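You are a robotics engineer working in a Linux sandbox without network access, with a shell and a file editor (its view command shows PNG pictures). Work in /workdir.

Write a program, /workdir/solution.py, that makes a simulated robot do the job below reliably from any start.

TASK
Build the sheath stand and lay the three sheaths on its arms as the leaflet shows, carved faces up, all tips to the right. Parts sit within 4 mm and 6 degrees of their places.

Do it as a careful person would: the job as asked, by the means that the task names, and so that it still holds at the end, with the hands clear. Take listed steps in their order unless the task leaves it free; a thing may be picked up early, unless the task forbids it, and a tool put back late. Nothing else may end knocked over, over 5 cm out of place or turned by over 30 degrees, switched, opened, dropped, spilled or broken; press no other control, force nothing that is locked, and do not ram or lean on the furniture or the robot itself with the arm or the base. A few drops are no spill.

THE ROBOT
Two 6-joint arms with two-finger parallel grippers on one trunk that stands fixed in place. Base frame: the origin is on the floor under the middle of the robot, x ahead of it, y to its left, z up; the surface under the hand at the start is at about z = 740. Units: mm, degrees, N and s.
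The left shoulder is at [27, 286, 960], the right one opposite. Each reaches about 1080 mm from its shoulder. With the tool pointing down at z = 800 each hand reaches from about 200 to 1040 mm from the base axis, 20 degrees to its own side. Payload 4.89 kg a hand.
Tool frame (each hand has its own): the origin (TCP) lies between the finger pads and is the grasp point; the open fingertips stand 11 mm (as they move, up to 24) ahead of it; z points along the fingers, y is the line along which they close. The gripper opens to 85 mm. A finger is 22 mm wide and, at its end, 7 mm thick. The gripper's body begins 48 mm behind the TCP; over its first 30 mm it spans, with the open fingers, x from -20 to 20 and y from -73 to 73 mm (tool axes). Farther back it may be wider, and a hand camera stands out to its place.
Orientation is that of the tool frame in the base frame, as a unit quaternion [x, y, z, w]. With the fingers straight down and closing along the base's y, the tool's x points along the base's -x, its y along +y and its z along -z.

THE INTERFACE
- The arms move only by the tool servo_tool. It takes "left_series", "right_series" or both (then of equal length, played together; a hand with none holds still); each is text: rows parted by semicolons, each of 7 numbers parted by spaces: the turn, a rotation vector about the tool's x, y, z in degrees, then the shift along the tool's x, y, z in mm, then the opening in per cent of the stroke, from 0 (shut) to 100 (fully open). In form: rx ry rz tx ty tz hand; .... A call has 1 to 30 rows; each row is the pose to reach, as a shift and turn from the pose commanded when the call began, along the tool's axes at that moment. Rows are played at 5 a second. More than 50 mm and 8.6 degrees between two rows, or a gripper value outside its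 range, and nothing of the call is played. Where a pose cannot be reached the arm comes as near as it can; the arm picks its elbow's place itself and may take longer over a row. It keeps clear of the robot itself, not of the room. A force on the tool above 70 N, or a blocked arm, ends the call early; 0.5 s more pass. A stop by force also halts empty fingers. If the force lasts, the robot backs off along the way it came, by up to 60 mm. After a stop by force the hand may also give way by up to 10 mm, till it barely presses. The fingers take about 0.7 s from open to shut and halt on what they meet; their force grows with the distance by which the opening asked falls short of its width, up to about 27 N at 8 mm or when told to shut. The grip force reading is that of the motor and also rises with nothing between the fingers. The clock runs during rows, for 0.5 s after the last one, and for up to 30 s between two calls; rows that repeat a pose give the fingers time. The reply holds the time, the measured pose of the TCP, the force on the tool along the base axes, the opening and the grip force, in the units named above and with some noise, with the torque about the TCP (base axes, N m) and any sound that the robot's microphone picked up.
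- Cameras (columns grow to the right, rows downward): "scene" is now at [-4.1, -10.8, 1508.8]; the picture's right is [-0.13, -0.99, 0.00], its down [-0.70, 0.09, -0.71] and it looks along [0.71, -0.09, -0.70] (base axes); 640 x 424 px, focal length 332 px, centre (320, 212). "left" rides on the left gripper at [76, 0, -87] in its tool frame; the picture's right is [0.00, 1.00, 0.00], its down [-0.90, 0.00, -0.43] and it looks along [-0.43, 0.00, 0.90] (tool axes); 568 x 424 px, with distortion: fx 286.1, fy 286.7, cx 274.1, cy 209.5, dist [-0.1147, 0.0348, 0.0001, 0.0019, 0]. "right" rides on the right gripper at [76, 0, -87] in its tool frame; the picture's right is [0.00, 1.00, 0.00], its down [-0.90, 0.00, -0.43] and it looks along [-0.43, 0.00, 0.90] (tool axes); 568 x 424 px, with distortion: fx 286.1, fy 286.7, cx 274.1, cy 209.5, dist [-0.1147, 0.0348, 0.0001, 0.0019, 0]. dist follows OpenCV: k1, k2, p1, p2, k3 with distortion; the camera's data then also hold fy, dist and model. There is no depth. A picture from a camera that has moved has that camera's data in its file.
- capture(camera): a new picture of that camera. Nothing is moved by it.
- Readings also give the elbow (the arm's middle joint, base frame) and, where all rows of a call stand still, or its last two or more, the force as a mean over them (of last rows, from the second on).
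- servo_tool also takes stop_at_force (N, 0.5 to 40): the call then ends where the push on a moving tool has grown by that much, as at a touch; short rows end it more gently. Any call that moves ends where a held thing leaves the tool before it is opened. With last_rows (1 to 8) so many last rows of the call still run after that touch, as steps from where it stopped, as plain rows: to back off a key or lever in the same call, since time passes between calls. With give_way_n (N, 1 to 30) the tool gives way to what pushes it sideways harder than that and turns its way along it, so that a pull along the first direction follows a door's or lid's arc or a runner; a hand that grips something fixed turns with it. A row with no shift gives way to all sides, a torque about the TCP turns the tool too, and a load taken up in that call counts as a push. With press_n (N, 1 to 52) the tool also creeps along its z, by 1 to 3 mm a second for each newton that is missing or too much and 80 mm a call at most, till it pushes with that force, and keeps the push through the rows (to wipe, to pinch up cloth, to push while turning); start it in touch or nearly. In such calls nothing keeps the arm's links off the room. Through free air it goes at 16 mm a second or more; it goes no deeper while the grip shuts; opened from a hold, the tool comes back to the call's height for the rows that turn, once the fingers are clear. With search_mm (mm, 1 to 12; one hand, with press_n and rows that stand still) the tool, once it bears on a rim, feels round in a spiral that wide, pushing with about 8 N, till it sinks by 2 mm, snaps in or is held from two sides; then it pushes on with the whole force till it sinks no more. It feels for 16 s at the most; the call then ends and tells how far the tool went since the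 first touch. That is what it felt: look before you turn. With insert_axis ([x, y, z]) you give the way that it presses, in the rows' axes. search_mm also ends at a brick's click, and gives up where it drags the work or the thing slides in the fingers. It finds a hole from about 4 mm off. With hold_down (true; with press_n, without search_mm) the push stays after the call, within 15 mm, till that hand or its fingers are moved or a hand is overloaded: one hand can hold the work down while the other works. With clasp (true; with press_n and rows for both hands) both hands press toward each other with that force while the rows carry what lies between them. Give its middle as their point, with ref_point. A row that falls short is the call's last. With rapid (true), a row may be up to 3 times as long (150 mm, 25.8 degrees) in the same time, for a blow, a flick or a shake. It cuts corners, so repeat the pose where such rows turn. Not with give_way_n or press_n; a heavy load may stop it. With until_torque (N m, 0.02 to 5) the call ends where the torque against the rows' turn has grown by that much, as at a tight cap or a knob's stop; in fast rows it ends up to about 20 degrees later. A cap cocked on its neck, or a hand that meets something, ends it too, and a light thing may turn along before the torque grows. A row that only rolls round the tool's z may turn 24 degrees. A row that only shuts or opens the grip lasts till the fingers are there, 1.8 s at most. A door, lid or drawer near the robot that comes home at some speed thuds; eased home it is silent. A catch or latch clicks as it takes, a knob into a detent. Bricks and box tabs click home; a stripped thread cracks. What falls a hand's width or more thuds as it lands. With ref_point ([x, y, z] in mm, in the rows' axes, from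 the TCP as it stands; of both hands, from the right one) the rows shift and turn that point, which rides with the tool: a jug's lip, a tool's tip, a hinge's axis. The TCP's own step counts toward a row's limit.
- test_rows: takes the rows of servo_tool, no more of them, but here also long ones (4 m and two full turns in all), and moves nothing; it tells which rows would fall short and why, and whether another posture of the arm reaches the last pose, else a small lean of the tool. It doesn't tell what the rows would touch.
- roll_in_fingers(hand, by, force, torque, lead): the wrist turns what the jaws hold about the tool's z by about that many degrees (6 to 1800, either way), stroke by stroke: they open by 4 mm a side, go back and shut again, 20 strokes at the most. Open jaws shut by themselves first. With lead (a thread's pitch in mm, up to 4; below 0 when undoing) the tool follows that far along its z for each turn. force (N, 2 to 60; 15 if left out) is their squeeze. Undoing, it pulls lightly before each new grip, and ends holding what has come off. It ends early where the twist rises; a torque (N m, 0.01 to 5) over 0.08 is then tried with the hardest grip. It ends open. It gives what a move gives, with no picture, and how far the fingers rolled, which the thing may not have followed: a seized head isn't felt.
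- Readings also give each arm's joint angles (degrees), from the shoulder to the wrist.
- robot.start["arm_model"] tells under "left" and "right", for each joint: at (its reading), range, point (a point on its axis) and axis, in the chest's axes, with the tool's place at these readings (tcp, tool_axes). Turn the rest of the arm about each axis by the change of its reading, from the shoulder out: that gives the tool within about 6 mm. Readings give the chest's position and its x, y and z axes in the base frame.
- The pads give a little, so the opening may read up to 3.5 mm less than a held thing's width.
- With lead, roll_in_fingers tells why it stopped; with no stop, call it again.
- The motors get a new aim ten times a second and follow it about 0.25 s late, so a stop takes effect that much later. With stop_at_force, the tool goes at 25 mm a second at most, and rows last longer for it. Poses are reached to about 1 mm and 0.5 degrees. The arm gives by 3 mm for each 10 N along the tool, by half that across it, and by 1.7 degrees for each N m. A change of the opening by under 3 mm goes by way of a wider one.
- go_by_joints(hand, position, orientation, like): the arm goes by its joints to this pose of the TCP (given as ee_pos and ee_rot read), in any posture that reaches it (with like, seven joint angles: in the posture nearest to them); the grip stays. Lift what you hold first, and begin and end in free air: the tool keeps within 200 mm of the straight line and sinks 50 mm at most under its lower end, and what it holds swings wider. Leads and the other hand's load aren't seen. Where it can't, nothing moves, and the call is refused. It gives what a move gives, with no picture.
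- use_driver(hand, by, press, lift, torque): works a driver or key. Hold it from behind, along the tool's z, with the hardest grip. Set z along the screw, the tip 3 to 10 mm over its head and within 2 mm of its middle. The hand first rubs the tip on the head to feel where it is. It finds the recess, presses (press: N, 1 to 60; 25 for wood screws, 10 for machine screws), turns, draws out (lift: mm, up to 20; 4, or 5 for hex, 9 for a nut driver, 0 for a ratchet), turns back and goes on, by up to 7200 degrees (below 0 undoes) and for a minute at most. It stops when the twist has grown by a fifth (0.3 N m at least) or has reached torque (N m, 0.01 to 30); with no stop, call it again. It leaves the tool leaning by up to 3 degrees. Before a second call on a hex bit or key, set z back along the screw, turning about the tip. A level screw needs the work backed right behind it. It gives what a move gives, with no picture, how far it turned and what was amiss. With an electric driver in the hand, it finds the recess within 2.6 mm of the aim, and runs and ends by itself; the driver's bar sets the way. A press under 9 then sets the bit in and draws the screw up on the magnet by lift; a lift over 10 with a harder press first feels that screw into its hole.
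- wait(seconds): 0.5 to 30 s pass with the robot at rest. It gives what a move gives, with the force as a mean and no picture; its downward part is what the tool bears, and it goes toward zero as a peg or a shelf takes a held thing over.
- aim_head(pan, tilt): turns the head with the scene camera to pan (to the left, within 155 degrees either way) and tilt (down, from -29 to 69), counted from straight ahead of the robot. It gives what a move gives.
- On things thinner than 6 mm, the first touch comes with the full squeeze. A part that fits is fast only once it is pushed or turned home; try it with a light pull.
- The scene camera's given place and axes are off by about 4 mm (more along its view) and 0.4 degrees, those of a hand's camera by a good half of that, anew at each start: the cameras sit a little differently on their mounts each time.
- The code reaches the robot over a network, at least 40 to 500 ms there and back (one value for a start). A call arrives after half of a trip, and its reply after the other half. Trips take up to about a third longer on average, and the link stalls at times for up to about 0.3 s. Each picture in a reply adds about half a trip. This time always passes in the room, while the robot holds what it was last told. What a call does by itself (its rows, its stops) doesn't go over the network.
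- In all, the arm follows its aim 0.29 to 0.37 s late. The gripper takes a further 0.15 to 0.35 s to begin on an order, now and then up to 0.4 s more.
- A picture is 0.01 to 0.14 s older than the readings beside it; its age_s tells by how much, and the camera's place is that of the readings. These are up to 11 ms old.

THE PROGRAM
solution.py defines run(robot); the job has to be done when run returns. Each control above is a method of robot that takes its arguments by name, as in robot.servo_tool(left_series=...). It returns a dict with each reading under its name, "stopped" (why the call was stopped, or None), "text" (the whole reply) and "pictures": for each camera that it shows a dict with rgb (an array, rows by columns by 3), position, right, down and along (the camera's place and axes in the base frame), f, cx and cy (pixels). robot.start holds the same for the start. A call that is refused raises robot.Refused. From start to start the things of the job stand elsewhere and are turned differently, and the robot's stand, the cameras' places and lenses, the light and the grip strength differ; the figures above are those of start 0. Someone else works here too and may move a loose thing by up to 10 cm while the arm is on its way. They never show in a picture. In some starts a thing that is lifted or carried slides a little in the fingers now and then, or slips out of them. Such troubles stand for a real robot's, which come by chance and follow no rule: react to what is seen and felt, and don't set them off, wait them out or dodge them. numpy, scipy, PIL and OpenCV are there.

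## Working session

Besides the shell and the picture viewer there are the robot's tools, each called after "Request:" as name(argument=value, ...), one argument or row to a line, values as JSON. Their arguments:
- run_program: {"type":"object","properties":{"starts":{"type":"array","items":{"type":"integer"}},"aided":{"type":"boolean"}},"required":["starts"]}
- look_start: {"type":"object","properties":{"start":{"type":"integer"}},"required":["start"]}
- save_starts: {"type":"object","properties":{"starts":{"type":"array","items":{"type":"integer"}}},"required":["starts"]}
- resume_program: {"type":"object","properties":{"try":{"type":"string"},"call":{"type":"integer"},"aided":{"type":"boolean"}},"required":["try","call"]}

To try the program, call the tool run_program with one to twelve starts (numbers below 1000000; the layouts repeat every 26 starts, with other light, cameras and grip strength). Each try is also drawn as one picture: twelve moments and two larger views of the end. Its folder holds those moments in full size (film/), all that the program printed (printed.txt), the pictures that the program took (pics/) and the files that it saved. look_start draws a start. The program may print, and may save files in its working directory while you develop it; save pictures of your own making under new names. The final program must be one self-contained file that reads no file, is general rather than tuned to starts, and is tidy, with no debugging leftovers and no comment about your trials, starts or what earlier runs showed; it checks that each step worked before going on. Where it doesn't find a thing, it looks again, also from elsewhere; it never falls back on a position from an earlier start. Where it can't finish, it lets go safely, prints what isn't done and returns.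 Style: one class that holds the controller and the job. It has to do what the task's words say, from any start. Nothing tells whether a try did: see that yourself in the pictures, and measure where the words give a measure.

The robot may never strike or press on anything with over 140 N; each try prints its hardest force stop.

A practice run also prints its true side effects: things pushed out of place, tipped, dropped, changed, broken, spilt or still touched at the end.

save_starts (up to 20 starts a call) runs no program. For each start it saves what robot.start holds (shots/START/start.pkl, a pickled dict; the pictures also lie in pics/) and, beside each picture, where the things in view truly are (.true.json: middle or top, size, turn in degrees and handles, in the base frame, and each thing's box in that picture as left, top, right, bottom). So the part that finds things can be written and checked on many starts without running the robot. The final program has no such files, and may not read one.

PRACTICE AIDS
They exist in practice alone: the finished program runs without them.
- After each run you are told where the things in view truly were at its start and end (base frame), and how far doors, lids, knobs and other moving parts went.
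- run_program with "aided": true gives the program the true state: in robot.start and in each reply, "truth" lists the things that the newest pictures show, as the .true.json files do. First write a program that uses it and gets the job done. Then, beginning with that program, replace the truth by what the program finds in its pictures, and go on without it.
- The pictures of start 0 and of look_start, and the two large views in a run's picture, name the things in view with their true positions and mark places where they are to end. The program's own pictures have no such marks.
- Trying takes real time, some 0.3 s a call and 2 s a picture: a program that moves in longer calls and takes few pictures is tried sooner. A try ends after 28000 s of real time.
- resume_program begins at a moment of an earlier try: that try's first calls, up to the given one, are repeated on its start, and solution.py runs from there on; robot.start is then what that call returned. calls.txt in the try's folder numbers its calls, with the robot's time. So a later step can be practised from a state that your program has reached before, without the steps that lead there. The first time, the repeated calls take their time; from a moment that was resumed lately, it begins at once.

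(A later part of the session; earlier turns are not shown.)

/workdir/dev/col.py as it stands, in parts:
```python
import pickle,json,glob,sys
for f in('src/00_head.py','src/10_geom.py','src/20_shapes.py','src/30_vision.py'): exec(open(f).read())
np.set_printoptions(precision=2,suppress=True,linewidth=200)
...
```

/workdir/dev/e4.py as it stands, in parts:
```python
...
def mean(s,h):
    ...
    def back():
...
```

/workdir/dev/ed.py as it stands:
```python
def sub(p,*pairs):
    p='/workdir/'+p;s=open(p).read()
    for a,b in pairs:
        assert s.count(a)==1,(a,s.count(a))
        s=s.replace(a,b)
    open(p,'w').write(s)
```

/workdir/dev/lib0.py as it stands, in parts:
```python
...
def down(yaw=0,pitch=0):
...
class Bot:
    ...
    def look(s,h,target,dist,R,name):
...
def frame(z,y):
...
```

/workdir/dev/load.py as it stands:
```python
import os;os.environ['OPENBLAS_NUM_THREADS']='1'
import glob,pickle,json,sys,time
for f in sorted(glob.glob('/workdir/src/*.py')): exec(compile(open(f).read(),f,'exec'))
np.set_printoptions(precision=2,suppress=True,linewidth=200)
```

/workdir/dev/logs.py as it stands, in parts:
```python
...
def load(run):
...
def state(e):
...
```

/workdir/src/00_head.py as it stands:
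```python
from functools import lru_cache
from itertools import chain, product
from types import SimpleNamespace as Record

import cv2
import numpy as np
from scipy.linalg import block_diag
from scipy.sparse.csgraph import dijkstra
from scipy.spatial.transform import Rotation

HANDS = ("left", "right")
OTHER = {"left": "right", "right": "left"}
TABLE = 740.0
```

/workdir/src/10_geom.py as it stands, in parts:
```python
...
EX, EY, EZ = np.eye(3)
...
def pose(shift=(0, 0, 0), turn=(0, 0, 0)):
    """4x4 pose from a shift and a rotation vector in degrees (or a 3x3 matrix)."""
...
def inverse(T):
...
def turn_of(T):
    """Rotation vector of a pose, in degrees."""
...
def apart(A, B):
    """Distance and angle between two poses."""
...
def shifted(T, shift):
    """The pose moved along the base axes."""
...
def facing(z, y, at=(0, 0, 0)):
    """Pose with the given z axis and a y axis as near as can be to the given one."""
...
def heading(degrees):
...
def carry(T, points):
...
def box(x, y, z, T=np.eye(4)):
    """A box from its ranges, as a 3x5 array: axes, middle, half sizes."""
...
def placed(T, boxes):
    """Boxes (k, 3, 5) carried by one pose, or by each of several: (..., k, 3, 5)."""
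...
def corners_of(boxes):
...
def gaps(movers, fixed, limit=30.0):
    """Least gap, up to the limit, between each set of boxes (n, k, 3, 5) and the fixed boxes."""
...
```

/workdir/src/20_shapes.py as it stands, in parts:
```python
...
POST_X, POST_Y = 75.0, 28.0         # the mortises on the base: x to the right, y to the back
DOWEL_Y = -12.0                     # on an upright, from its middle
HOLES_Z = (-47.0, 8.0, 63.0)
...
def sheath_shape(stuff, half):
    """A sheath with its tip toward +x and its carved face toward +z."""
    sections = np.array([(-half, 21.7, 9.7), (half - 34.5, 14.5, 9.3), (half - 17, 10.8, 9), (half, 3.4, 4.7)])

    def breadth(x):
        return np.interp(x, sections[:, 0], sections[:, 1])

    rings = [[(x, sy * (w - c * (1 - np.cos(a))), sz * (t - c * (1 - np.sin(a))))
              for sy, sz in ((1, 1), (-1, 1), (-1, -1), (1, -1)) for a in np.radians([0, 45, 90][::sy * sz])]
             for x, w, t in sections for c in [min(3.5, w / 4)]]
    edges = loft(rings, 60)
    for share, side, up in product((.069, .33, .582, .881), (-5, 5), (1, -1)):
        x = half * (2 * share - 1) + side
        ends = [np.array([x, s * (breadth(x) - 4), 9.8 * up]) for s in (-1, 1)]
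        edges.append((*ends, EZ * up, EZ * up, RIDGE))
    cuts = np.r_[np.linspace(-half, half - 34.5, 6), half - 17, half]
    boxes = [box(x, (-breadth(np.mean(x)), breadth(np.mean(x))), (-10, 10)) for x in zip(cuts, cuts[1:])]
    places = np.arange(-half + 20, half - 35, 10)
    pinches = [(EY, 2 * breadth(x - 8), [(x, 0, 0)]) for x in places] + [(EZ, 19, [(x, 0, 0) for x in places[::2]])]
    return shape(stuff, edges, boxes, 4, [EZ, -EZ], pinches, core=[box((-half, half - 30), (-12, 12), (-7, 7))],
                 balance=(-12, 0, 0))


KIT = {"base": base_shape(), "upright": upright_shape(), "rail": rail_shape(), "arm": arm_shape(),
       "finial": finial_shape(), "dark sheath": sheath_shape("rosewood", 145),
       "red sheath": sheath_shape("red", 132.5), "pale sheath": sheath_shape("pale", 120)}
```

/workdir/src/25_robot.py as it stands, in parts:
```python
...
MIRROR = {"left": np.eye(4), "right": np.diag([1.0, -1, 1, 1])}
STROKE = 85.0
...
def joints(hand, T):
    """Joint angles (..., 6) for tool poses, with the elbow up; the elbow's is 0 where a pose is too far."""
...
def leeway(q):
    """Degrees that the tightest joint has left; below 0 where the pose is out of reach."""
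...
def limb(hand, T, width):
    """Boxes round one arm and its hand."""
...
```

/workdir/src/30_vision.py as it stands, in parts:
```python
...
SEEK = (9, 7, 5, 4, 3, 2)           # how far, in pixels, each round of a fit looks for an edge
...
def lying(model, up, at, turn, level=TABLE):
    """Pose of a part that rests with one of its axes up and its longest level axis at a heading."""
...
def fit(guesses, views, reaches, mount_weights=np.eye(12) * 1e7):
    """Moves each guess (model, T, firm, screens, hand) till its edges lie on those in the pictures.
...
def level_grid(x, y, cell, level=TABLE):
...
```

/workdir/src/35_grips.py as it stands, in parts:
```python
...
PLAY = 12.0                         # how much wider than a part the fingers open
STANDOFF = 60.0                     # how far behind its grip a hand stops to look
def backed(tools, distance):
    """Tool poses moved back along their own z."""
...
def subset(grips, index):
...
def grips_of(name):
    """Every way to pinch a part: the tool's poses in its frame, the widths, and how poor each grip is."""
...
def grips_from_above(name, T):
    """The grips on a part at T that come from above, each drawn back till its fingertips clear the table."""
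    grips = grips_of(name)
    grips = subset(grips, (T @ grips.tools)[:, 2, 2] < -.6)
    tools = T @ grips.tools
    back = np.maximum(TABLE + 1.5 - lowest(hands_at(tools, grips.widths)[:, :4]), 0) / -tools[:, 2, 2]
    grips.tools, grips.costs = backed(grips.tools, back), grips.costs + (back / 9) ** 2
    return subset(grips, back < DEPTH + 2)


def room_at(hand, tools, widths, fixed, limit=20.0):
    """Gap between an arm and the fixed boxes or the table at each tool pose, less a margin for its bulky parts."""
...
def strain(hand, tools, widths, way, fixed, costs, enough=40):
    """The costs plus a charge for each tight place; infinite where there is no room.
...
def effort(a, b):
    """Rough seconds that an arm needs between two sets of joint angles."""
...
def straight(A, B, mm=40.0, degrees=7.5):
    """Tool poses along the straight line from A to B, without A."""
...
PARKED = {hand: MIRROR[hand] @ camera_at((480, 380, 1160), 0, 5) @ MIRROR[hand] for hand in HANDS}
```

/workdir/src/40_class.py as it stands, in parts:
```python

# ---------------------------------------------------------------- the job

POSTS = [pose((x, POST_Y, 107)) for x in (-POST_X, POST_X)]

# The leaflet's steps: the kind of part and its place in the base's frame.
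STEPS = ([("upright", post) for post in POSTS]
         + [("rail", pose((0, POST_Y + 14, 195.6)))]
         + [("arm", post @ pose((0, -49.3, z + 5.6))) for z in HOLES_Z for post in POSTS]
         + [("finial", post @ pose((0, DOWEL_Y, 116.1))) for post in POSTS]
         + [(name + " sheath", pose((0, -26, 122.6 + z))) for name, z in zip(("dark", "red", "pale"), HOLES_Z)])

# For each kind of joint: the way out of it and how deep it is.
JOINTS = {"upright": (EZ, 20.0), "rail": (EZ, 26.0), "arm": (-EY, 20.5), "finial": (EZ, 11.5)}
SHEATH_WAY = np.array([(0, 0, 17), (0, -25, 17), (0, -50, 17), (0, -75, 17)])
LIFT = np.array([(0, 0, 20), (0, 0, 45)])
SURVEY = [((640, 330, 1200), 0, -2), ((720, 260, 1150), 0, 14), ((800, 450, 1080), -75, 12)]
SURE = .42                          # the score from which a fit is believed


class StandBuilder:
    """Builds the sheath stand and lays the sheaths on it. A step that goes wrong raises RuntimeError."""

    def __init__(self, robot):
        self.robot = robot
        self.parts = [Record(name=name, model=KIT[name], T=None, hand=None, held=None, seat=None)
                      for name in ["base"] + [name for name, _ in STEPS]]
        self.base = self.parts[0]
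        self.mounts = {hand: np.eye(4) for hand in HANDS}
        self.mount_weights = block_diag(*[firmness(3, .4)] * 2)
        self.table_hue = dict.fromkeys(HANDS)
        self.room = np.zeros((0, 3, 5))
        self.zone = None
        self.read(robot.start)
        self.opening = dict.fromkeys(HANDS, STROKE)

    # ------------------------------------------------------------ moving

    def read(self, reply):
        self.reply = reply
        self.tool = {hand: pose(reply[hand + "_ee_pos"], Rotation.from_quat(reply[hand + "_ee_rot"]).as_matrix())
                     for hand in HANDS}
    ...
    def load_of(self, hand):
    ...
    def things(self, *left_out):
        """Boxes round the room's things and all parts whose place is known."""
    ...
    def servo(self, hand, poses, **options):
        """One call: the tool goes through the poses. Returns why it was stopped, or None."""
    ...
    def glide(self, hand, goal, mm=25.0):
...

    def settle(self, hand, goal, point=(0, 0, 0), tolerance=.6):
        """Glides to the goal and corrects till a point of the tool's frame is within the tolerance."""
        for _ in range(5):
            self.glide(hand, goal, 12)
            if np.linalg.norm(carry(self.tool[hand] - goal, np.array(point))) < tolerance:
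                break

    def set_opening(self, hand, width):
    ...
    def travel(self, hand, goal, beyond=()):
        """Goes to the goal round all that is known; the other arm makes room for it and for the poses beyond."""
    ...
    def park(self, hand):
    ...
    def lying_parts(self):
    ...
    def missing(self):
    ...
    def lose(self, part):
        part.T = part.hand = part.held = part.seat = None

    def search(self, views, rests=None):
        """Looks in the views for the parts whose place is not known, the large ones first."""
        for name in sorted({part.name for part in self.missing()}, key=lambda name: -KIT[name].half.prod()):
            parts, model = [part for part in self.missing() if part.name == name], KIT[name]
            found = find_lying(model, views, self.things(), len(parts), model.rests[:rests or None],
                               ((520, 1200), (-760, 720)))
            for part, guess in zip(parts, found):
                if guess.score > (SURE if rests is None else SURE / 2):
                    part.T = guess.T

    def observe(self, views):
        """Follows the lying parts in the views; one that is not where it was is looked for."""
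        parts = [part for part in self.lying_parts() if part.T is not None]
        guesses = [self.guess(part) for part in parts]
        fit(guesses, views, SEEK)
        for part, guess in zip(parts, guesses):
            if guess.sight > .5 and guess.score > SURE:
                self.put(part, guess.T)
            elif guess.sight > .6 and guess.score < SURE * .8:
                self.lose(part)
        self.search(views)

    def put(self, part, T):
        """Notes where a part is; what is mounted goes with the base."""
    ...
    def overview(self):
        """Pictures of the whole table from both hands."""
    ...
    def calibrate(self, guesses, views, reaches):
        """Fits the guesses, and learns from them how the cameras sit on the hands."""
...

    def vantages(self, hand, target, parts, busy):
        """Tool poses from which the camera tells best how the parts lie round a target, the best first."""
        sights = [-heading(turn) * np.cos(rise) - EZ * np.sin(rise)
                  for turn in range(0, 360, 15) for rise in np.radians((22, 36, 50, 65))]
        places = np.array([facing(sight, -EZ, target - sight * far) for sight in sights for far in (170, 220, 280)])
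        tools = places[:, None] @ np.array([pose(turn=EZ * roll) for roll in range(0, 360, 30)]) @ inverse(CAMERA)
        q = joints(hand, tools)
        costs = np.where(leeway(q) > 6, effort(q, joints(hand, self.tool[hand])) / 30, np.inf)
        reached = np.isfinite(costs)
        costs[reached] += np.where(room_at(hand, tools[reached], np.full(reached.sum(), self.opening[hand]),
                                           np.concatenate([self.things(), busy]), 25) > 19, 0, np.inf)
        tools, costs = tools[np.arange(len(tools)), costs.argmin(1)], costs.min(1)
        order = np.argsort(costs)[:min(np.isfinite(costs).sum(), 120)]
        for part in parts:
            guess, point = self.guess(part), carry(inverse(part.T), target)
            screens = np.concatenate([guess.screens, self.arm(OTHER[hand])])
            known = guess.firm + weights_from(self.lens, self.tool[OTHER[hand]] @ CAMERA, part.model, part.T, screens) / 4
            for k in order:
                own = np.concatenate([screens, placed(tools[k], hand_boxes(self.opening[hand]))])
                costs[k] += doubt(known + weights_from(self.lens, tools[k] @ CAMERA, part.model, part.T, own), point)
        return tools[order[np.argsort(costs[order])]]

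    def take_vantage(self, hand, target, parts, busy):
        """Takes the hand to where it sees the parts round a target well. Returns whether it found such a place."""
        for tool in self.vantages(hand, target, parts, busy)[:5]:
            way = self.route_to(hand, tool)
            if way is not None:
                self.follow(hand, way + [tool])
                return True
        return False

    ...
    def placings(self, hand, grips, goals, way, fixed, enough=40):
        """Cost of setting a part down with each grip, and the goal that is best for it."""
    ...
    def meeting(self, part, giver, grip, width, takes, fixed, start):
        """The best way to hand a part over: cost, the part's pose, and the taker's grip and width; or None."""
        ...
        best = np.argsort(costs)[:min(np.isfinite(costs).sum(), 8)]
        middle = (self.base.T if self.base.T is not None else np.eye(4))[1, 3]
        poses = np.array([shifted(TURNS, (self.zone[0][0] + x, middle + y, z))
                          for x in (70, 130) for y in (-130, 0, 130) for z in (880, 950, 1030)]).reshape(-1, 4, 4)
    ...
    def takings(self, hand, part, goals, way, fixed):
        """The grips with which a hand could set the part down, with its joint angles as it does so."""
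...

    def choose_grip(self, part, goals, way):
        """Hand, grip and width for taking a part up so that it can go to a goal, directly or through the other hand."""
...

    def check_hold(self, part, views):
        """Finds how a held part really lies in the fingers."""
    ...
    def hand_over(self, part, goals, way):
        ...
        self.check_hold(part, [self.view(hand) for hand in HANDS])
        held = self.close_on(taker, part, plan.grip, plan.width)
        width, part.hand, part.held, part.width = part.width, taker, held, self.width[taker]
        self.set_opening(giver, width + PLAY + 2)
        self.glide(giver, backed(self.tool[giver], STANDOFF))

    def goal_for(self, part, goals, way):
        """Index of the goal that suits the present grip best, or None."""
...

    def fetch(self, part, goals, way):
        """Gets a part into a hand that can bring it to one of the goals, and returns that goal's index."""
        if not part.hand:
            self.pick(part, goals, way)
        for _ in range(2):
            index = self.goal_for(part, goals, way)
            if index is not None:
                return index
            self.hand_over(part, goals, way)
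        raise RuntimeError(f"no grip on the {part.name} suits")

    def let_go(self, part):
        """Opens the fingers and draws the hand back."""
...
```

```bash
cd /workdir && cp -r src dev/src_old && python3 - <<'EOF'
exec(open('dev/ed.py').read())
sub('src/20_shapes.py',
('''    places = np.arange(-half + 20, half - 35, 10)
    pinches = [(EY, 2 * breadth(x - 8), [(x, 0, 0)]) for x in places] + [(EZ, 19, [(x, 0, 0) for x in places[::2]])]
''','''    pinches = [(EY, 2 * breadth(x - 8), [(x, 0, 0)]) for x in range(-42, 19, 10)]
    pinches += [(EZ, 19, [(x, 0, 0) for x in range(-50, 51, 10)])]
'''))
sub('src/35_grips.py',
('grips.costs + (back / 9) ** 2','grips.costs * 4 + (back / 9) ** 2'))
s=open('src/40_class.py').read()
head='''

# ---------------------------------------------------------------- the job

def joint(out, depth, force, tips, beyond=.5, slant=0.0):
    """How a kind of part goes to its seat, in the base's frame.

    out, depth: the way out of the joint, and how deep it is. force: the push that means it has caught.
    tips: the part's points that have to meet the joint. beyond: how far it is pushed past its seat.
    slant: by how many degrees its front is raised while it is brought in from the front and set down.
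    """
    way = np.array([out * (depth + 3), out * (depth + 15)])
    if slant:
        way = way[0] + np.outer((0, 25, 50, 75), -carry(pose(turn=-EX * slant), EY))
    return Record(out=out, depth=depth, force=force, tips=np.array(tips, float), beyond=beyond, way=way,
                  lean=pose((0, 14, -6.5), -EX * slant) @ pose((0, -14, 6.5)), release=PLAY + 1 + slant)


JOINTS = {"upright": joint(EZ, 20, 8, [(0, 0, -113)]),
          "rail": joint(EZ, 26, 5, [(-POST_X, 0, 0), (POST_X, 0, 0)]),
          "arm": joint(-EY, 20.5, 2, [(0, 42.7, -5.6)], 1.0),
          "finial": joint(EZ, 11.5, 4, [(0, 0, -14.5)]),
          "sheath": joint(EZ, 0, 1.5, [(-POST_X, 0, 0), (POST_X, 0, 0)], 2.0, 15)}
POSTS = [pose((x, POST_Y, 107)) for x in (-POST_X, POST_X)]

# The leaflet's steps: the kind of part and its seat in the base's frame.
STEPS = [Record(name=name, seat=seat, joint=JOINTS[name.split()[-1]]) for name, seat in chain(
    [("upright", post) for post in POSTS],
    [("rail", pose((0, POST_Y + 14.1, 195.6)))],
    [("arm", post @ pose((0, -49.3, z + 5.6))) for z in HOLES_Z for post in POSTS],
    [("finial", post @ pose((0, DOWEL_Y, 116.1))) for post in POSTS],
    [(name + " sheath", pose((0, -26, 122.6 + z))) for name, z in zip(("dark", "red", "pale"), HOLES_Z)])]

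LIFT = np.array([(0, 0, 20), (0, 0, 45)])
SURVEY = [((640, 330, 1200), 0, -2), ((720, 260, 1150), 0, 14), ((800, 450, 1080), -75, 12)]
SURE = .42                          # the score from which a fit is believed
NOTHING = np.zeros((0, 3, 5))


'''
s=head+s[s.index('class StandBuilder'):]
s=s[:s.index('    def let_go(self, part):')]+'''    def let_go(self, part, play):
        """Opens the fingers and draws the hand back."""
        hand, part.hand = part.hand, None
        self.set_opening(hand, part.width + play)
        self.glide(hand, backed(self.tool[hand], STANDOFF), 15)

    # ------------------------------------------------------------ making room

    def set_down(self, part, goals):
        """Brings a part to one of some places on the table."""
        goal = goals[self.fetch([part], goals, LIFT)[1]]
        hand = part.hand
        self.travel(hand, shifted(goal, LIFT[-1]) @ inverse(part.held), [goal @ inverse(part.held)])
        self.check_hold(part, [self.view(hand)])
        self.glide(hand, shifted(goal, EZ * 10) @ inverse(part.held), 12)
        self.push(hand, -EZ * 11, 7)
        self.let_go(part, PLAY + 1)
        part.T = goal
        self.observe([self.view(hand)])

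    def put_aside(self, part):
        """Lays a part on a free place, away from the stand."""
        places = level_grid((self.zone[0][0] + 25, 900), (self.zone[0][1], self.zone[1][1]), 25.0).reshape(-1, 3)
        spots = np.array([lying(part.model, part.model.rests[0], at, turn) for at in places for turn in range(0, 360, 90)])
        boxes = placed(spots, part.model.boxes)
        stand = placed(self.site, np.array([box((-190, 190), (-150, 300), (-14, 200))]))
        room = gaps(boxes, np.concatenate([self.things(part), stand]), 40)
        inside = (boxes[..., 0, 3] - np.abs(boxes[..., 0, :3] * boxes[..., 4]).sum(-1)).min(1) > self.zone[0][0]
        far, turn = apart(part.T, spots)
        costs = np.where(inside & (room > 15), far + turn - 10 * room, np.inf)
        if np.isinf(costs.min()):
            raise RuntimeError(f"no free place for the {part.name}")
        self.set_down(part, spots[np.argsort(costs)[:min(np.isfinite(costs).sum(), 12)]])

    def well_sited(self, T):
        """Whether a base at T faces the robot where both hands can work on it."""
        return (T[0, 3] < 932 and abs(T[1, 3]) < 135 and -T[1, 0] > np.cos(np.radians(28))
                and gaps(placed(T, self.base.model.core)[None], self.room, 50)[0] > 45)

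    def choose_site(self):
        """Where the stand is to be built: where its base lies, or else near by with few things in the way."""
        if self.well_sited(self.base.T):
            return self.base.T
        sites = np.array([lying(self.base.model, EZ, (x, y), turn) for x in range(800, 921, 10)
                          for y in range(-120, 121, 10) for turn in range(-110, -69, 10)])
        costs = np.abs(sites[:, 0, 3] - 860) / 60 + np.abs(sites[:, 1, 3]) / 100 + np.abs(sites[:, 0, 0]) * 3
        boxes = placed(sites, self.base.model.core)
        costs[gaps(boxes, self.room, 70) < 60] = np.inf
        for part in self.lying_parts()[1:]:
            costs += (gaps(boxes, placed(part.T, part.model.boxes)) < 14) * (3 + part.model.half.max() / 30)
        return sites[costs.argmin()]

    def in_the_way(self):
        """A lying part that is on the site, or that could not be taken up once the stand has grown; or None."""
        base = placed(self.site, self.base.model.core)
        for part in self.lying_parts()[1:]:
            if apart(part.T, self.site)[0] > 330:
                continue
            if apart(self.base.T, self.site)[0] > 0 and gaps(placed(part.T, part.model.boxes)[None], base)[0] < 10:
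                return part
            last = max(k for k, step in enumerate(STEPS) if step.name == part.name)
            fixed = np.concatenate([self.room, base] + [placed(self.site @ step.seat, KIT[step.name].boxes)
                                                        for step in STEPS[:last]])
            if not any((self.pickings(hand, part, fixed, 10).costs < 6).any() for hand in HANDS):
                return part
        return None

    def prepare_site(self):
        """Clears the site and brings the base there, with its front to the robot."""
        self.site = self.choose_site()
        for _ in self.parts:
            part = self.in_the_way()
            if part is None:
                break
            self.put_aside(part)
        if not self.well_sited(self.base.T):
            self.set_down(self.base, self.site[None])
        self.ready = self.base.T is not None and self.well_sited(self.base.T)

    # ------------------------------------------------------------ building

    def sitter(self, step):
        """The part that has been brought to a step's seat, or None."""
        return next((part for part in self.parts if part.step is step), None)

    def hosts_of(self, step):
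        """The parts that take or bear a step's part."""
        if step.name == "upright":
            return [self.base]
        return [self.sitter(post) for post in STEPS[:2] if post.seat[0, 3] * step.seat[0, 3] >= 0]

    def frame_of(self, step):
        """The base's frame, going by the parts that bear a step's part."""
        if step.name == "upright":
            return self.base.T
        hosts = self.hosts_of(step)
        frames = [host.T @ inverse(host.seat) for host in hosts]
        if len(hosts) == 1:
            return frames[0]
        left, right = (carry(frame, step.seat[:3, 3] + EX * host.seat[0, 3]) for frame, host in zip(frames, hosts))
        return facing(EZ, np.cross(EZ, right - left), (left + right) / 2) @ pose(-step.seat[:3, 3])

    def align(self, part, step):
        """Measures a held part and the parts that are to take it, with both cameras."""
        views, hosts = [self.view(hand) for hand in HANDS], self.hosts_of(step)
        self.check_hold(part, views)
        self.follow_base(views)
        guesses = [self.guess(one) for one in (part, *hosts)]
        self.calibrate(guesses, views, (6, 5, 4, 3, 2, 2))
        for one, guess in zip((part, *hosts), guesses):
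            if guess.score < SURE * .8:
                raise RuntimeError(f"the {one.name} is not seen where it should be")
        part.held, part.T = guesses[0].T, self.tool[part.hand] @ guesses[0].T
        for host, guess in zip(hosts, guesses[1:]):
            self.put(host, guess.T)

    def follow_base(self, views):
        """Measures the base anew, if the views show enough of it."""
        guess = self.guess(self.base)
        fit([guess], views, SEEK)
        self.put(self.base, guess.T if guess.sight > .3 and guess.score > SURE else self.base.T)

    def insert(self, part, step, aim):
        """Pushes a held part home. Where it catches, it is drawn out and tried a little to the side."""
        hand, fitting = part.hand, step.joint

        def out():
            return self.frame_of(step)[:3, :3] @ fitting.out

        def short():
            return ((carry(part.T, fitting.tips) - carry(self.frame_of(step) @ aim, fitting.tips)) @ out()).max()

        for attempt in range(16):
            if attempt % 2 == 0 and attempt:
                self.align(part, step)
            aside = carry(facing(fitting.out, EX), heading(137.5 * attempt)) * .38 * np.sqrt(attempt)
            hover = self.frame_of(step) @ shifted(aim, fitting.way[0] + aside)
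            self.settle(hand, hover @ inverse(part.held), carry(part.held, fitting.tips), .55, out())
            for _ in range(3):
                self.push(hand, -out() * (short() + fitting.beyond), fitting.force)
                if short() > 3:
                    break
                self.align(part, step)
                if short() < 2:
                    return
            self.glide(hand, shifted(self.tool[hand], out() * (fitting.depth + 4 - short())), 4)
        self.glide(hand, shifted(self.tool[hand], out() * 10), 4)
        raise RuntimeError(f"the {part.name} does not go in")

    def inspect(self, steps, views):
        """Measures how the parts of these steps sit."""
        self.follow_base(views)
        hosts = [self.sitter(post) for post in STEPS[:2] if post not in steps and self.sitter(post)]
        parts = hosts + [self.sitter(step) for step in steps]
        guesses = [self.guess(part) for part in parts]
        fit(guesses, views, SEEK)
        for part, guess in zip(parts, guesses):
            part.T = guess.T if guess.score > SURE * .8 else part.T
        for part, guess in zip(parts[len(hosts):], guesses[len(hosts):]):
            if guess.score > SURE * .8:
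                tips, seat = part.step.joint.tips, self.frame_of(part.step) @ part.seat
                part.miss = carry(inverse(seat) @ part.T, tips) - tips
                part.sits = np.linalg.norm(part.miss, axis=1).max() < 3
            elif guess.sight > .4:
                self.lose(part)

    def regrip(self, part, step, way):
        """Takes hold again of a mounted part that does not sit right."""
        grips, place = grips_of(part.name), part.T @ step.joint.lean
        costs = {hand: self.placings(hand, grips, place[None], way, self.things(part))[0] for hand in HANDS}
        hand = min(HANDS, key=lambda hand: costs[hand].min() + apart(self.tool[hand], place)[0] / 100)
        if np.isinf(costs[hand].min()):
            raise RuntimeError(f"no way to take the {part.name} again")
        k = costs[hand].argmin()
        self.opening[hand] = grips.widths[k] + step.joint.release
        self.travel(hand, backed(place @ grips.tools[k], STANDOFF), [place @ grips.tools[k]])
        self.close_on(hand, part, place, grips.tools[k], grips.widths[k])
        part.seat = part.step = None

    def mount(self, step):
        """One of the leaflet's steps: takes a part to its seat, lets go and looks how it sits."""
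        fitting, part = step.joint, self.sitter(step)
        way = fitting.way @ self.base.T[:3, :3].T
        if part:
            seat, shifts = part.seat, []
            self.regrip(part, step, way)
        else:
            seats, shifts = step.seat @ KIT[step.name].twins, fitting.way[::-1]
            loose = [part for part in self.parts if part.name == step.name and part.step is None]
            part, k = self.fetch(loose, self.frame_of(step) @ seats @ fitting.lean, way)
            seat = seats[k]
        hand, aim = part.hand, seat @ fitting.lean

        def tool(shift):
            return self.frame_of(step) @ shifted(aim, shift) @ inverse(part.held)

        tools = [tool(shift) for shift in (0, *fitting.way)]
        if len(shifts):
            self.travel(hand, tools[-1], tools)
        busy = np.concatenate([limb(hand, T, part.width + PLAY) for T in (backed(tools[0], STANDOFF), *tools)])
        target = carry(self.frame_of(step) @ shifted(aim, fitting.way[0]), fitting.tips.mean(0))
        self.take_vantage(OTHER[hand], target, [part, *self.hosts_of(step)], busy)
        self.align(part, step)
        for shift in shifts[:-1] if len(shifts) > 2 else ():
            self.glide(hand, tool(shift), 10)
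        self.insert(part, step, aim)
        self.let_go(part, fitting.release)
        part.seat, part.step, part.sits = seat, step, False
        self.inspect([step], [self.view(h) for h in HANDS])

    def review(self):
        """The last look at the whole stand, with both hands well away from it."""
        target = carry(self.base.T, np.array([0, -10, 130]))
        for hand in HANDS:
            self.opening[hand] = STROKE
            self.park(hand)
        for hand in HANDS:
            self.take_vantage(hand, target, [self.sitter(STEPS[-2])], NOTHING, (20, 35), (300, 340))
        self.inspect(STEPS[2:], [self.view(hand) for hand in HANDS])
        self.reviewed = not self.undone()

    def undone(self):
        return [step for step in STEPS if not (self.sitter(step) and self.sitter(step).sits)]

    # ------------------------------------------------------------ the whole job

    def advance(self):
        """Does the next piece of the work."""
        if self.zone is None:
            self.survey()
        elif self.missing():
            self.look_around()
        elif not self.ready:
            self.prepare_site()
        elif self.undone():
            self.mount(self.undone()[0])
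        else:
            self.review()

    def recover(self, again):
        """Gets the hands clear after a trouble; if it has come again, starts afresh with empty hands and a new look."""
        for hand in HANDS:
            if not self.load_of(hand):
                self.set_opening(hand, max(self.opening[hand], 25))
                self.park(hand)
        if again:
            for hand in HANDS:
                if self.load_of(hand):
                    self.put_aside(self.load_of(hand))
            self.observe(self.overview())

    def run(self):
        troubles, last = 0, None
        for _ in range(70):
            if self.reviewed or troubles > 14:
                break
            try:
                self.advance()
            except (RuntimeError, self.robot.Refused) as trouble:
                print("Trouble:", trouble)
                again, last, troubles = last == len(self.undone()), len(self.undone()), troubles + 1
                with suppress(RuntimeError, self.robot.Refused):
                    self.recover(again)
        for hand in HANDS:
            with suppress(RuntimeError, self.robot.Refused):
                if self.load_of(hand):
                    self.put_aside(self.load_of(hand))
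                self.park(hand)
        print("Not done: " + ", ".join(step.name for step in self.undone()) if self.undone() else "The stand is built.")
'''
open('src/40_class.py','w').write(s)
sub('src/00_head.py',('from functools','from contextlib import suppress\nfrom functools'))
sub('src/40_class.py',
('''T=None, hand=None, held=None, seat=None)
                      for name in ["base"] + [name for name, _ in STEPS]]''','''T=None, last=None, hand=None, held=None, seat=None, step=None)
                      for name in ["base"] + [step.name for step in STEPS]]'''),
('''        self.room = np.zeros((0, 3, 5))
        self.zone = None
''','''        self.room = NOTHING
        self.zone = self.site = self.lens = None
        self.ready = self.reviewed = False
'''),
('''    def settle(self, hand, goal, point=(0, 0, 0), tolerance=.6):
        """Glides to the goal and corrects till a point of the tool's frame is within the tolerance."""
        for _ in range(5):
            self.glide(hand, goal, 12)
            if np.linalg.norm(carry(self.tool[hand] - goal, np.array(point))) < tolerance:
                break
''','''    def settle(self, hand, goal, points, tolerance, axis):
        """Glides to the goal and corrects till some points of the tool's frame are right, seen along an axis."""
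        for _ in range(4):
            self.glide(hand, goal, 10)
            if np.linalg.norm(np.cross(carry(self.tool[hand] - goal, points), axis), axis=1).max() < tolerance:
                break

    def push(self, hand, shift, force, mm=1.5):
        """Moves the tool slowly in a straight line till it meets a force. Returns whether it did."""
        goal = shifted(self.tool[hand], shift)
        poses = straight(self.tool[hand], goal, max(mm, np.linalg.norm(shift) / 28))
        return bool(self.servo(hand, poses + [goal], stop_at_force=force))
'''),
('''        part.T = part.hand = part.held = part.seat = None
''','''        part.last = part.last if part.T is None else part.T[:3, 3]
        part.T = part.hand = part.held = part.seat = part.step = None
'''),
('''                    part.T = guess.T

    def observe''','''                    self.put(part, guess.T)

    def observe'''),
('''    def vantages(self, hand, target, parts, busy):''','''    def look_around(self):
        """Looks for the missing parts: first where they were last, then all over the table."""
        places = [(*part.last[:2], TABLE) for part in self.missing() if part.last is not None] * 2
        places += [(x, y, TABLE) for x in (860, 680, 1030) for y in (0, 220, -220, 440, -440, 620, -620)]
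        views = []
        for k, place in enumerate(np.array(places, float)):
            hands = sorted(HANDS, key=lambda hand: -place[1] * MIRROR[hand][1, 1] + 300 * (hand == HANDS[k % 2]))
            for hand in hands:
                if not self.load_of(hand):
                    self.opening[hand] = STROKE
                    if self.take_vantage(hand, place, [], NOTHING, (55, 70), (260, 320)):
                        views.append(self.view(hand))
                        self.observe(views[-3:])
                        break
            if not self.missing():
                return
        raise RuntimeError(f"the {self.missing()[0].name} was not found")

    def vantages(self, hand, target, parts, busy, rises, distances):'''),
('for rise in np.radians((22, 36, 50, 65))]','for rise in np.radians(rises)]'),
('for far in (170, 220, 280)]','for far in distances]'),
('def take_vantage(self, hand, target, parts, busy):','def take_vantage(self, hand, target, parts, busy, rises=(22, 36, 50, 65), distances=(170, 220, 280)):'),
('self.vantages(hand, target, parts, busy)[:5]','self.vantages(hand, target, parts, busy, rises, distances)[:8]'),
('''        middle = (self.base.T if self.base.T is not None else np.eye(4))[1, 3]
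''',''),
('middle + y, z','self.site[1, 3] + y, z'))
s=open('src/40_class.py').read()
i,j=s.index('    def choose_grip('),s.index('    def check_hold(')
s=s[:i]+'''    def pickings(self, hand, part, fixed, enough=400):
        """The grips with which a hand could take a part from the table."""
        grips = grips_from_above(part.name, part.T)
        tools = part.T @ grips.tools
        grips.costs = strain(hand, tools, grips.widths, LIFT, fixed,
                             grips.costs + effort(joints(hand, tools), joints(hand, PARKED[hand])) / 6, enough)
        return subset(grips, np.isfinite(grips.costs))

    def choose_grip(self, parts, goals, way):
        """Which part to take up, and how, so that it can go to a goal directly or through the other hand."""
        picks = [(part, hand, self.pickings(hand, part, self.things(part))) for part in parts for hand in HANDS]
        picks = [(part, hand, grips) for part, hand, grips in picks if len(grips.costs)]
        options = []
        for n, (part, hand, grips) in enumerate(picks):
            costs = self.placings(hand, grips, goals, way, self.things(part))[0]
            options += [(costs.min(), n, costs.argmin())] if np.isfinite(costs.min()) else []
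        if parts[0] is not self.base and (not options or min(options)[0] > 12):
            for n, (part, hand, grips) in enumerate(picks):
                fixed = self.things(part)
                takes = self.takings(OTHER[hand], part, goals, way, fixed)
                plans = ((k, self.meeting(part, hand, grips.tools[k], grips.widths[k], takes, fixed,
                                          joints(hand, part.T @ grips.tools[k])))
                         for k in np.argsort(grips.costs)[:60 * bool(len(takes.costs))])
                options += islice(((grips.costs[k] + plan.cost, n, k) for k, plan in plans if plan), 6)
        if not options:
            raise RuntimeError(f"no way to take the {parts[0].name}")
        _, n, k = min(options)
        part, hand, grips = picks[n]
        return part, hand, grips.tools[k], grips.widths[k]

    def close_on(self, hand, part, place, grip, width):
        """Moves the open fingers in along themselves and shuts them on the part."""
        tool, opening = place @ grip, self.opening[hand]
        self.settle(hand, backed(tool, 28), np.zeros((1, 3)), 1.0, tool[:3, 2])
        if self.push(hand, (tool - self.tool[hand])[:3, 3], 8, 5):
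            self.glide(hand, backed(tool, STANDOFF))
            raise RuntimeError(f"the fingers met something on their way to the {part.name}")
        off = inverse(self.tool[hand]) @ tool
        self.set_opening(hand, 0)
        if not -4.5 < self.width[hand] - width < 2.5:
            self.set_opening(hand, opening)
            self.glide(hand, backed(tool, STANDOFF))
            raise RuntimeError(f"the fingers did not close on the {part.name}")
        part.hand, part.width = hand, self.width[hand]
        part.held = pose(off[:3, 3] * (1, 0, 1), turn_of(off) * (0, 1, 0)) @ inverse(grip)
        part.T = self.tool[hand] @ part.held

    def pick(self, parts, goals, way):
        """Takes one of the parts up from the table, after a look from right above it."""
        for _ in range(4):
            part, hand, grip, width = self.choose_grip(parts, goals, way)
            before = part.T
            self.opening[hand] = width + PLAY
            self.travel(hand, backed(before @ grip, STANDOFF), [before @ grip])
            self.observe([self.view(hand)])
            if self.missing():
                raise RuntimeError(f"the {self.missing()[0].name} is not where it was")
            room = room_at(hand, (part.T @ grip)[None], [width + PLAY], self.things(part))[0]
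            if max(apart(before, part.T)) < 12 and room > 0:
                self.close_on(hand, part, part.T, grip, width)
                self.glide(hand, shifted(self.tool[hand], LIFT[-1]), 15)
                return part
        raise RuntimeError(f"the {parts[0].name} keeps moving")

'''+s[j:]
open('src/40_class.py','w').write(s)
sub('src/00_head.py',('chain, product','chain, islice, product'))
sub('src/40_class.py',
('''        held = self.close_on(taker, part, plan.grip, plan.width)
        width, part.hand, part.held, part.width = part.width, taker, held, self.width[taker]
''','''        width = part.width
        self.close_on(taker, part, part.T, plan.grip, plan.width)
'''),
('''    def fetch(self, part, goals, way):
        """Gets a part into a hand that can bring it to one of the goals, and returns that goal's index."""
        if not part.hand:
            self.pick(part, goals, way)
        for _ in range(2):
            index = self.goal_for(part, goals, way)
            if index is not None:
                return index
''','''    def fetch(self, parts, goals, way):
        """Gets one of the parts into a hand that can bring it to a goal. Returns it and that goal's index."""
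        for other in self.parts:
            if other.hand and all(other is not part for part in parts):
                self.put_aside(other)
        part = next((part for part in parts if part.hand), None) or self.pick(parts, goals, way)
        for _ in range(3):
            index = self.goal_for(part, goals, way)
            if index is not None:
                return part, index
'''),
("if post not in steps and self.sitter(post)]","if all(post is not step for step in steps) and self.sitter(post)]"))
EOF
cat > dev/mock.py <<'EOF'
"""Kinematic stand-in for the robot, with perception replaced by the true state."""
def layout(n,rng):
    T={}
    for f in glob.glob(f'/workdir/shots/{n%26}/pics/*.true.json'):
        for t in json.load(open(f))['things']: T[(t['name'],tuple(t['centre']))]=t
    out=[]
    for t in T.values():
        name=t['name'].replace('stand ','').replace('finished ','').replace('brass ','')
        if name not in KIT: continue
        if name=='upright': P=lying(KIT[name],EX*rng.choice([-1,1]),t['centre'],90-t['yaw'])
        else: P=pose(t['centre'],EZ*t['yaw']);P[2,3]=TABLE-KIT[name].corners[:,2].min()
        out.append([name,P])
    base=[P for nm,P in out if nm=='base'][0]
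    B=np.concatenate([placed(P,KIT[nm].boxes) for nm,P in out]);C=corners_of(B).reshape(-1,3)
    near=C[np.abs(C[:,1]-base[1,3])<225]
    return out,pose((max(near[:,0].max()+18,1040),base[1,3],TABLE))
class MockRobot:
    class Refused(Exception): pass
    def __init__(s,n):
        d=pickle.load(open(f'/workdir/shots/{n%26}/start.pkl','rb'));s.pic=d['pictures']['left']
        s.T={h:pose(d[h+'_ee_pos'],Rotation.from_quat(d[h+'_ee_rot']).as_matrix()) for h in HANDS};s.w=dict.fromkeys(HANDS,85.);s.t=0;s.calls=0;s.pics=0
        s.start=s.reply();s.ctl=None;s.trace=[]
    def reply(s):
        r=dict(t=round(s.t,1),stopped=None,text='')
        for h in HANDS: r.update({h+'_ee_pos':s.T[h][:3,3].copy(),h+'_ee_rot':Rotation.from_matrix(s.T[h][:3,:3]).as_quat(),h+'_grip_width':s.w[h],h+'_contact_force':[0,0,0],h+'_wrist_torque':[0,0,0]})
        return r
    def wait(s,seconds): s.t+=seconds;return s.reply()
    def servo_tool(s,**kw):
        s.calls+=1
        for h in HANDS:
            if h+'_series' not in kw: continue
            rows=np.array([r.split() for r in kw[h+'_series'].split(';')],float);assert len(rows)<=30
            P=[s.T[h]]+[s.T[h]@pose(r[3:6],r[:3]) for r in rows]
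            for a,b in zip(P,P[1:]):
                far,turn=apart(a,b);assert far<=50 and turn<=8.6,(far,turn)
                assert leeway(joints(h,b))>-1,joints(h,b)
            s.T[h]=P[-1];w=rows[-1,6]*.85
            if w==0 and s.w[h]>0 and s.ctl.load_of(h) is None: s.w[h]=s.closing
            elif w>0: s.w[h]=w
        s.t+=len(rows)*.2+.8
        return s.reply()
def mocked(cls):
    class M(cls):
        def __init__(s,robot,n):
            super().__init__(robot);robot.ctl=s;s.n=n;s.notes=[]
            c=robot.pic;s.lens=Record(rgb=c['rgb'],fx=c['f'],fy=c['fy'],cx=c['cx'],cy=c['cy'],dist=c['dist'])
        def view(s,hand): s.robot.pics+=1;return None
        def observe(s,views): pass
        def check_hold(s,part,views): return 1
        def align(s,part,step): s.robot.pics+=2
        def inspect(s,steps,views):
            for st in steps: p=s.sitter(st);p.sits=True;p.T=s.base.T@p.seat
        def close_on(s,hand,part,place,grip,width):
            s.notes.append(('>' if part.hand else ' '+part.name[:3]+':')+hand[0]+(f"{inverse(grip)[:3,:3].T[:,2]@[0,0,0]+(grip@[0,0,12,1])[0]:.0f}" if 'sheath' in part.name else ''))
            s.robot.closing=width-1;return super().close_on(hand,part,place,grip,width)
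        def set_down(s,part,goals):
            super().set_down(part,goals);s.notes.append(f'(down {part.T[0,3]:.0f},{part.T[1,3]:.0f}'+(f',{turn_of(part.T)[2]:.0f})' if part is s.base else ')'))
        def take_vantage(s,*a):
            r=super().take_vantage(*a)
            if not r: s.notes.append('[NOVIEW]')
            return r
        def survey(s):
            s.overview()
            L,leaflet=layout(s.n,np.random.default_rng(s.n))
            for name,P in L: [p for p in s.parts if p.name==name and p.T is None][0].T=P
            s.room = np.array([box((-8, 8), (-218, 218), (0, 305), leaflet @ pose(turn=EY * 27))])
            points = corners_of(s.things()[1:]).reshape(-1, 3)
            s.zone = points.min(0)[:2], points.max(0)[:2]
            wall = min(s.base.T[1, 3] - 775, -660)
            s.room = np.concatenate([s.room, [box((-500, 1500), (wall - 99, wall), (0, 2000)),box((500, 1500), (wall + 1500, 1500), (0, 1050))]])
    return M
EOF
cat > dev/runmock.py <<'EOF'
exec(open('/workdir/dev/load.py').read());exec(open('/workdir/dev/mock.py').read())
for n in map(int,sys.argv[1:]):
    r=MockRobot(n);b=mocked(StandBuilder)(r,n);t=time.process_time();b.run()
    print(f'== {n}: sim {r.t:.0f} calls {r.calls} pics {r.pics} cpu {time.process_time()-t:.0f}',''.join(b.notes),flush=True)
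EOF
python3 dev/runmock.py 2 > v/m1.txt 2>&1 & python3 dev/runmock.py 0 > v/m2.txt 2>&1; wait; cat v/m1.txt v/m2.txt
```

```text
Trouble: no way to take the dark sheath
Trouble: no way to take the dark sheath
Trouble: no way to take the dark sheath
Trouble: no way to take the dark sheath
Trouble: no way to take the dark sheath
Trouble: no way to take the dark sheath
Trouble: no way to take the dark sheath
Trouble: no way to take the dark sheath
Trouble: no way to take the dark sheath
Trouble: no way to take the dark sheath
Trouble: no way to take the dark sheath
Trouble: no way to take the dark sheath
Trouble: no way to take the dark sheath
Trouble: no way to take the dark sheath
Trouble: no way to take the dark sheath
Not done: dark sheath, red sheath, pale sheath
== 2: sim 673 calls 292 pics 171 cpu 53  upr:l upr:l>r rai:l>r arm:l arm:r arm:l arm:r arm:l arm:r fin:l fin:l
Trouble: no way to take the dark sheath
Trouble: no way to take the dark sheath
Trouble: no way to take the dark sheath
Trouble: no way to take the dark sheath
Trouble: no way to take the dark sheath
Trouble: no way to take the dark sheath
Trouble: no way to take the dark sheath
Trouble: no way to take the dark sheath
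Trouble: no way to take the dark sheath
Trouble: no way to take the dark sheath
Trouble: no way to take the dark sheath
Trouble: no way to take the dark sheath
Trouble: no way to take the dark sheath
Trouble: no way to take the dark sheath
Trouble: no way to take the dark sheath
Not done: dark sheath, red sheath, pale sheath
== 0: sim 729 calls 322 pics 180 cpu 69  arm:r(down 723,-485) fin:l(down 623,265) bas:r(down 830,-60,-90) upr:l>r upr:l>r rai:l arm:r arm:r arm:r arm:r arm:l arm:r fin:l fin:l
```

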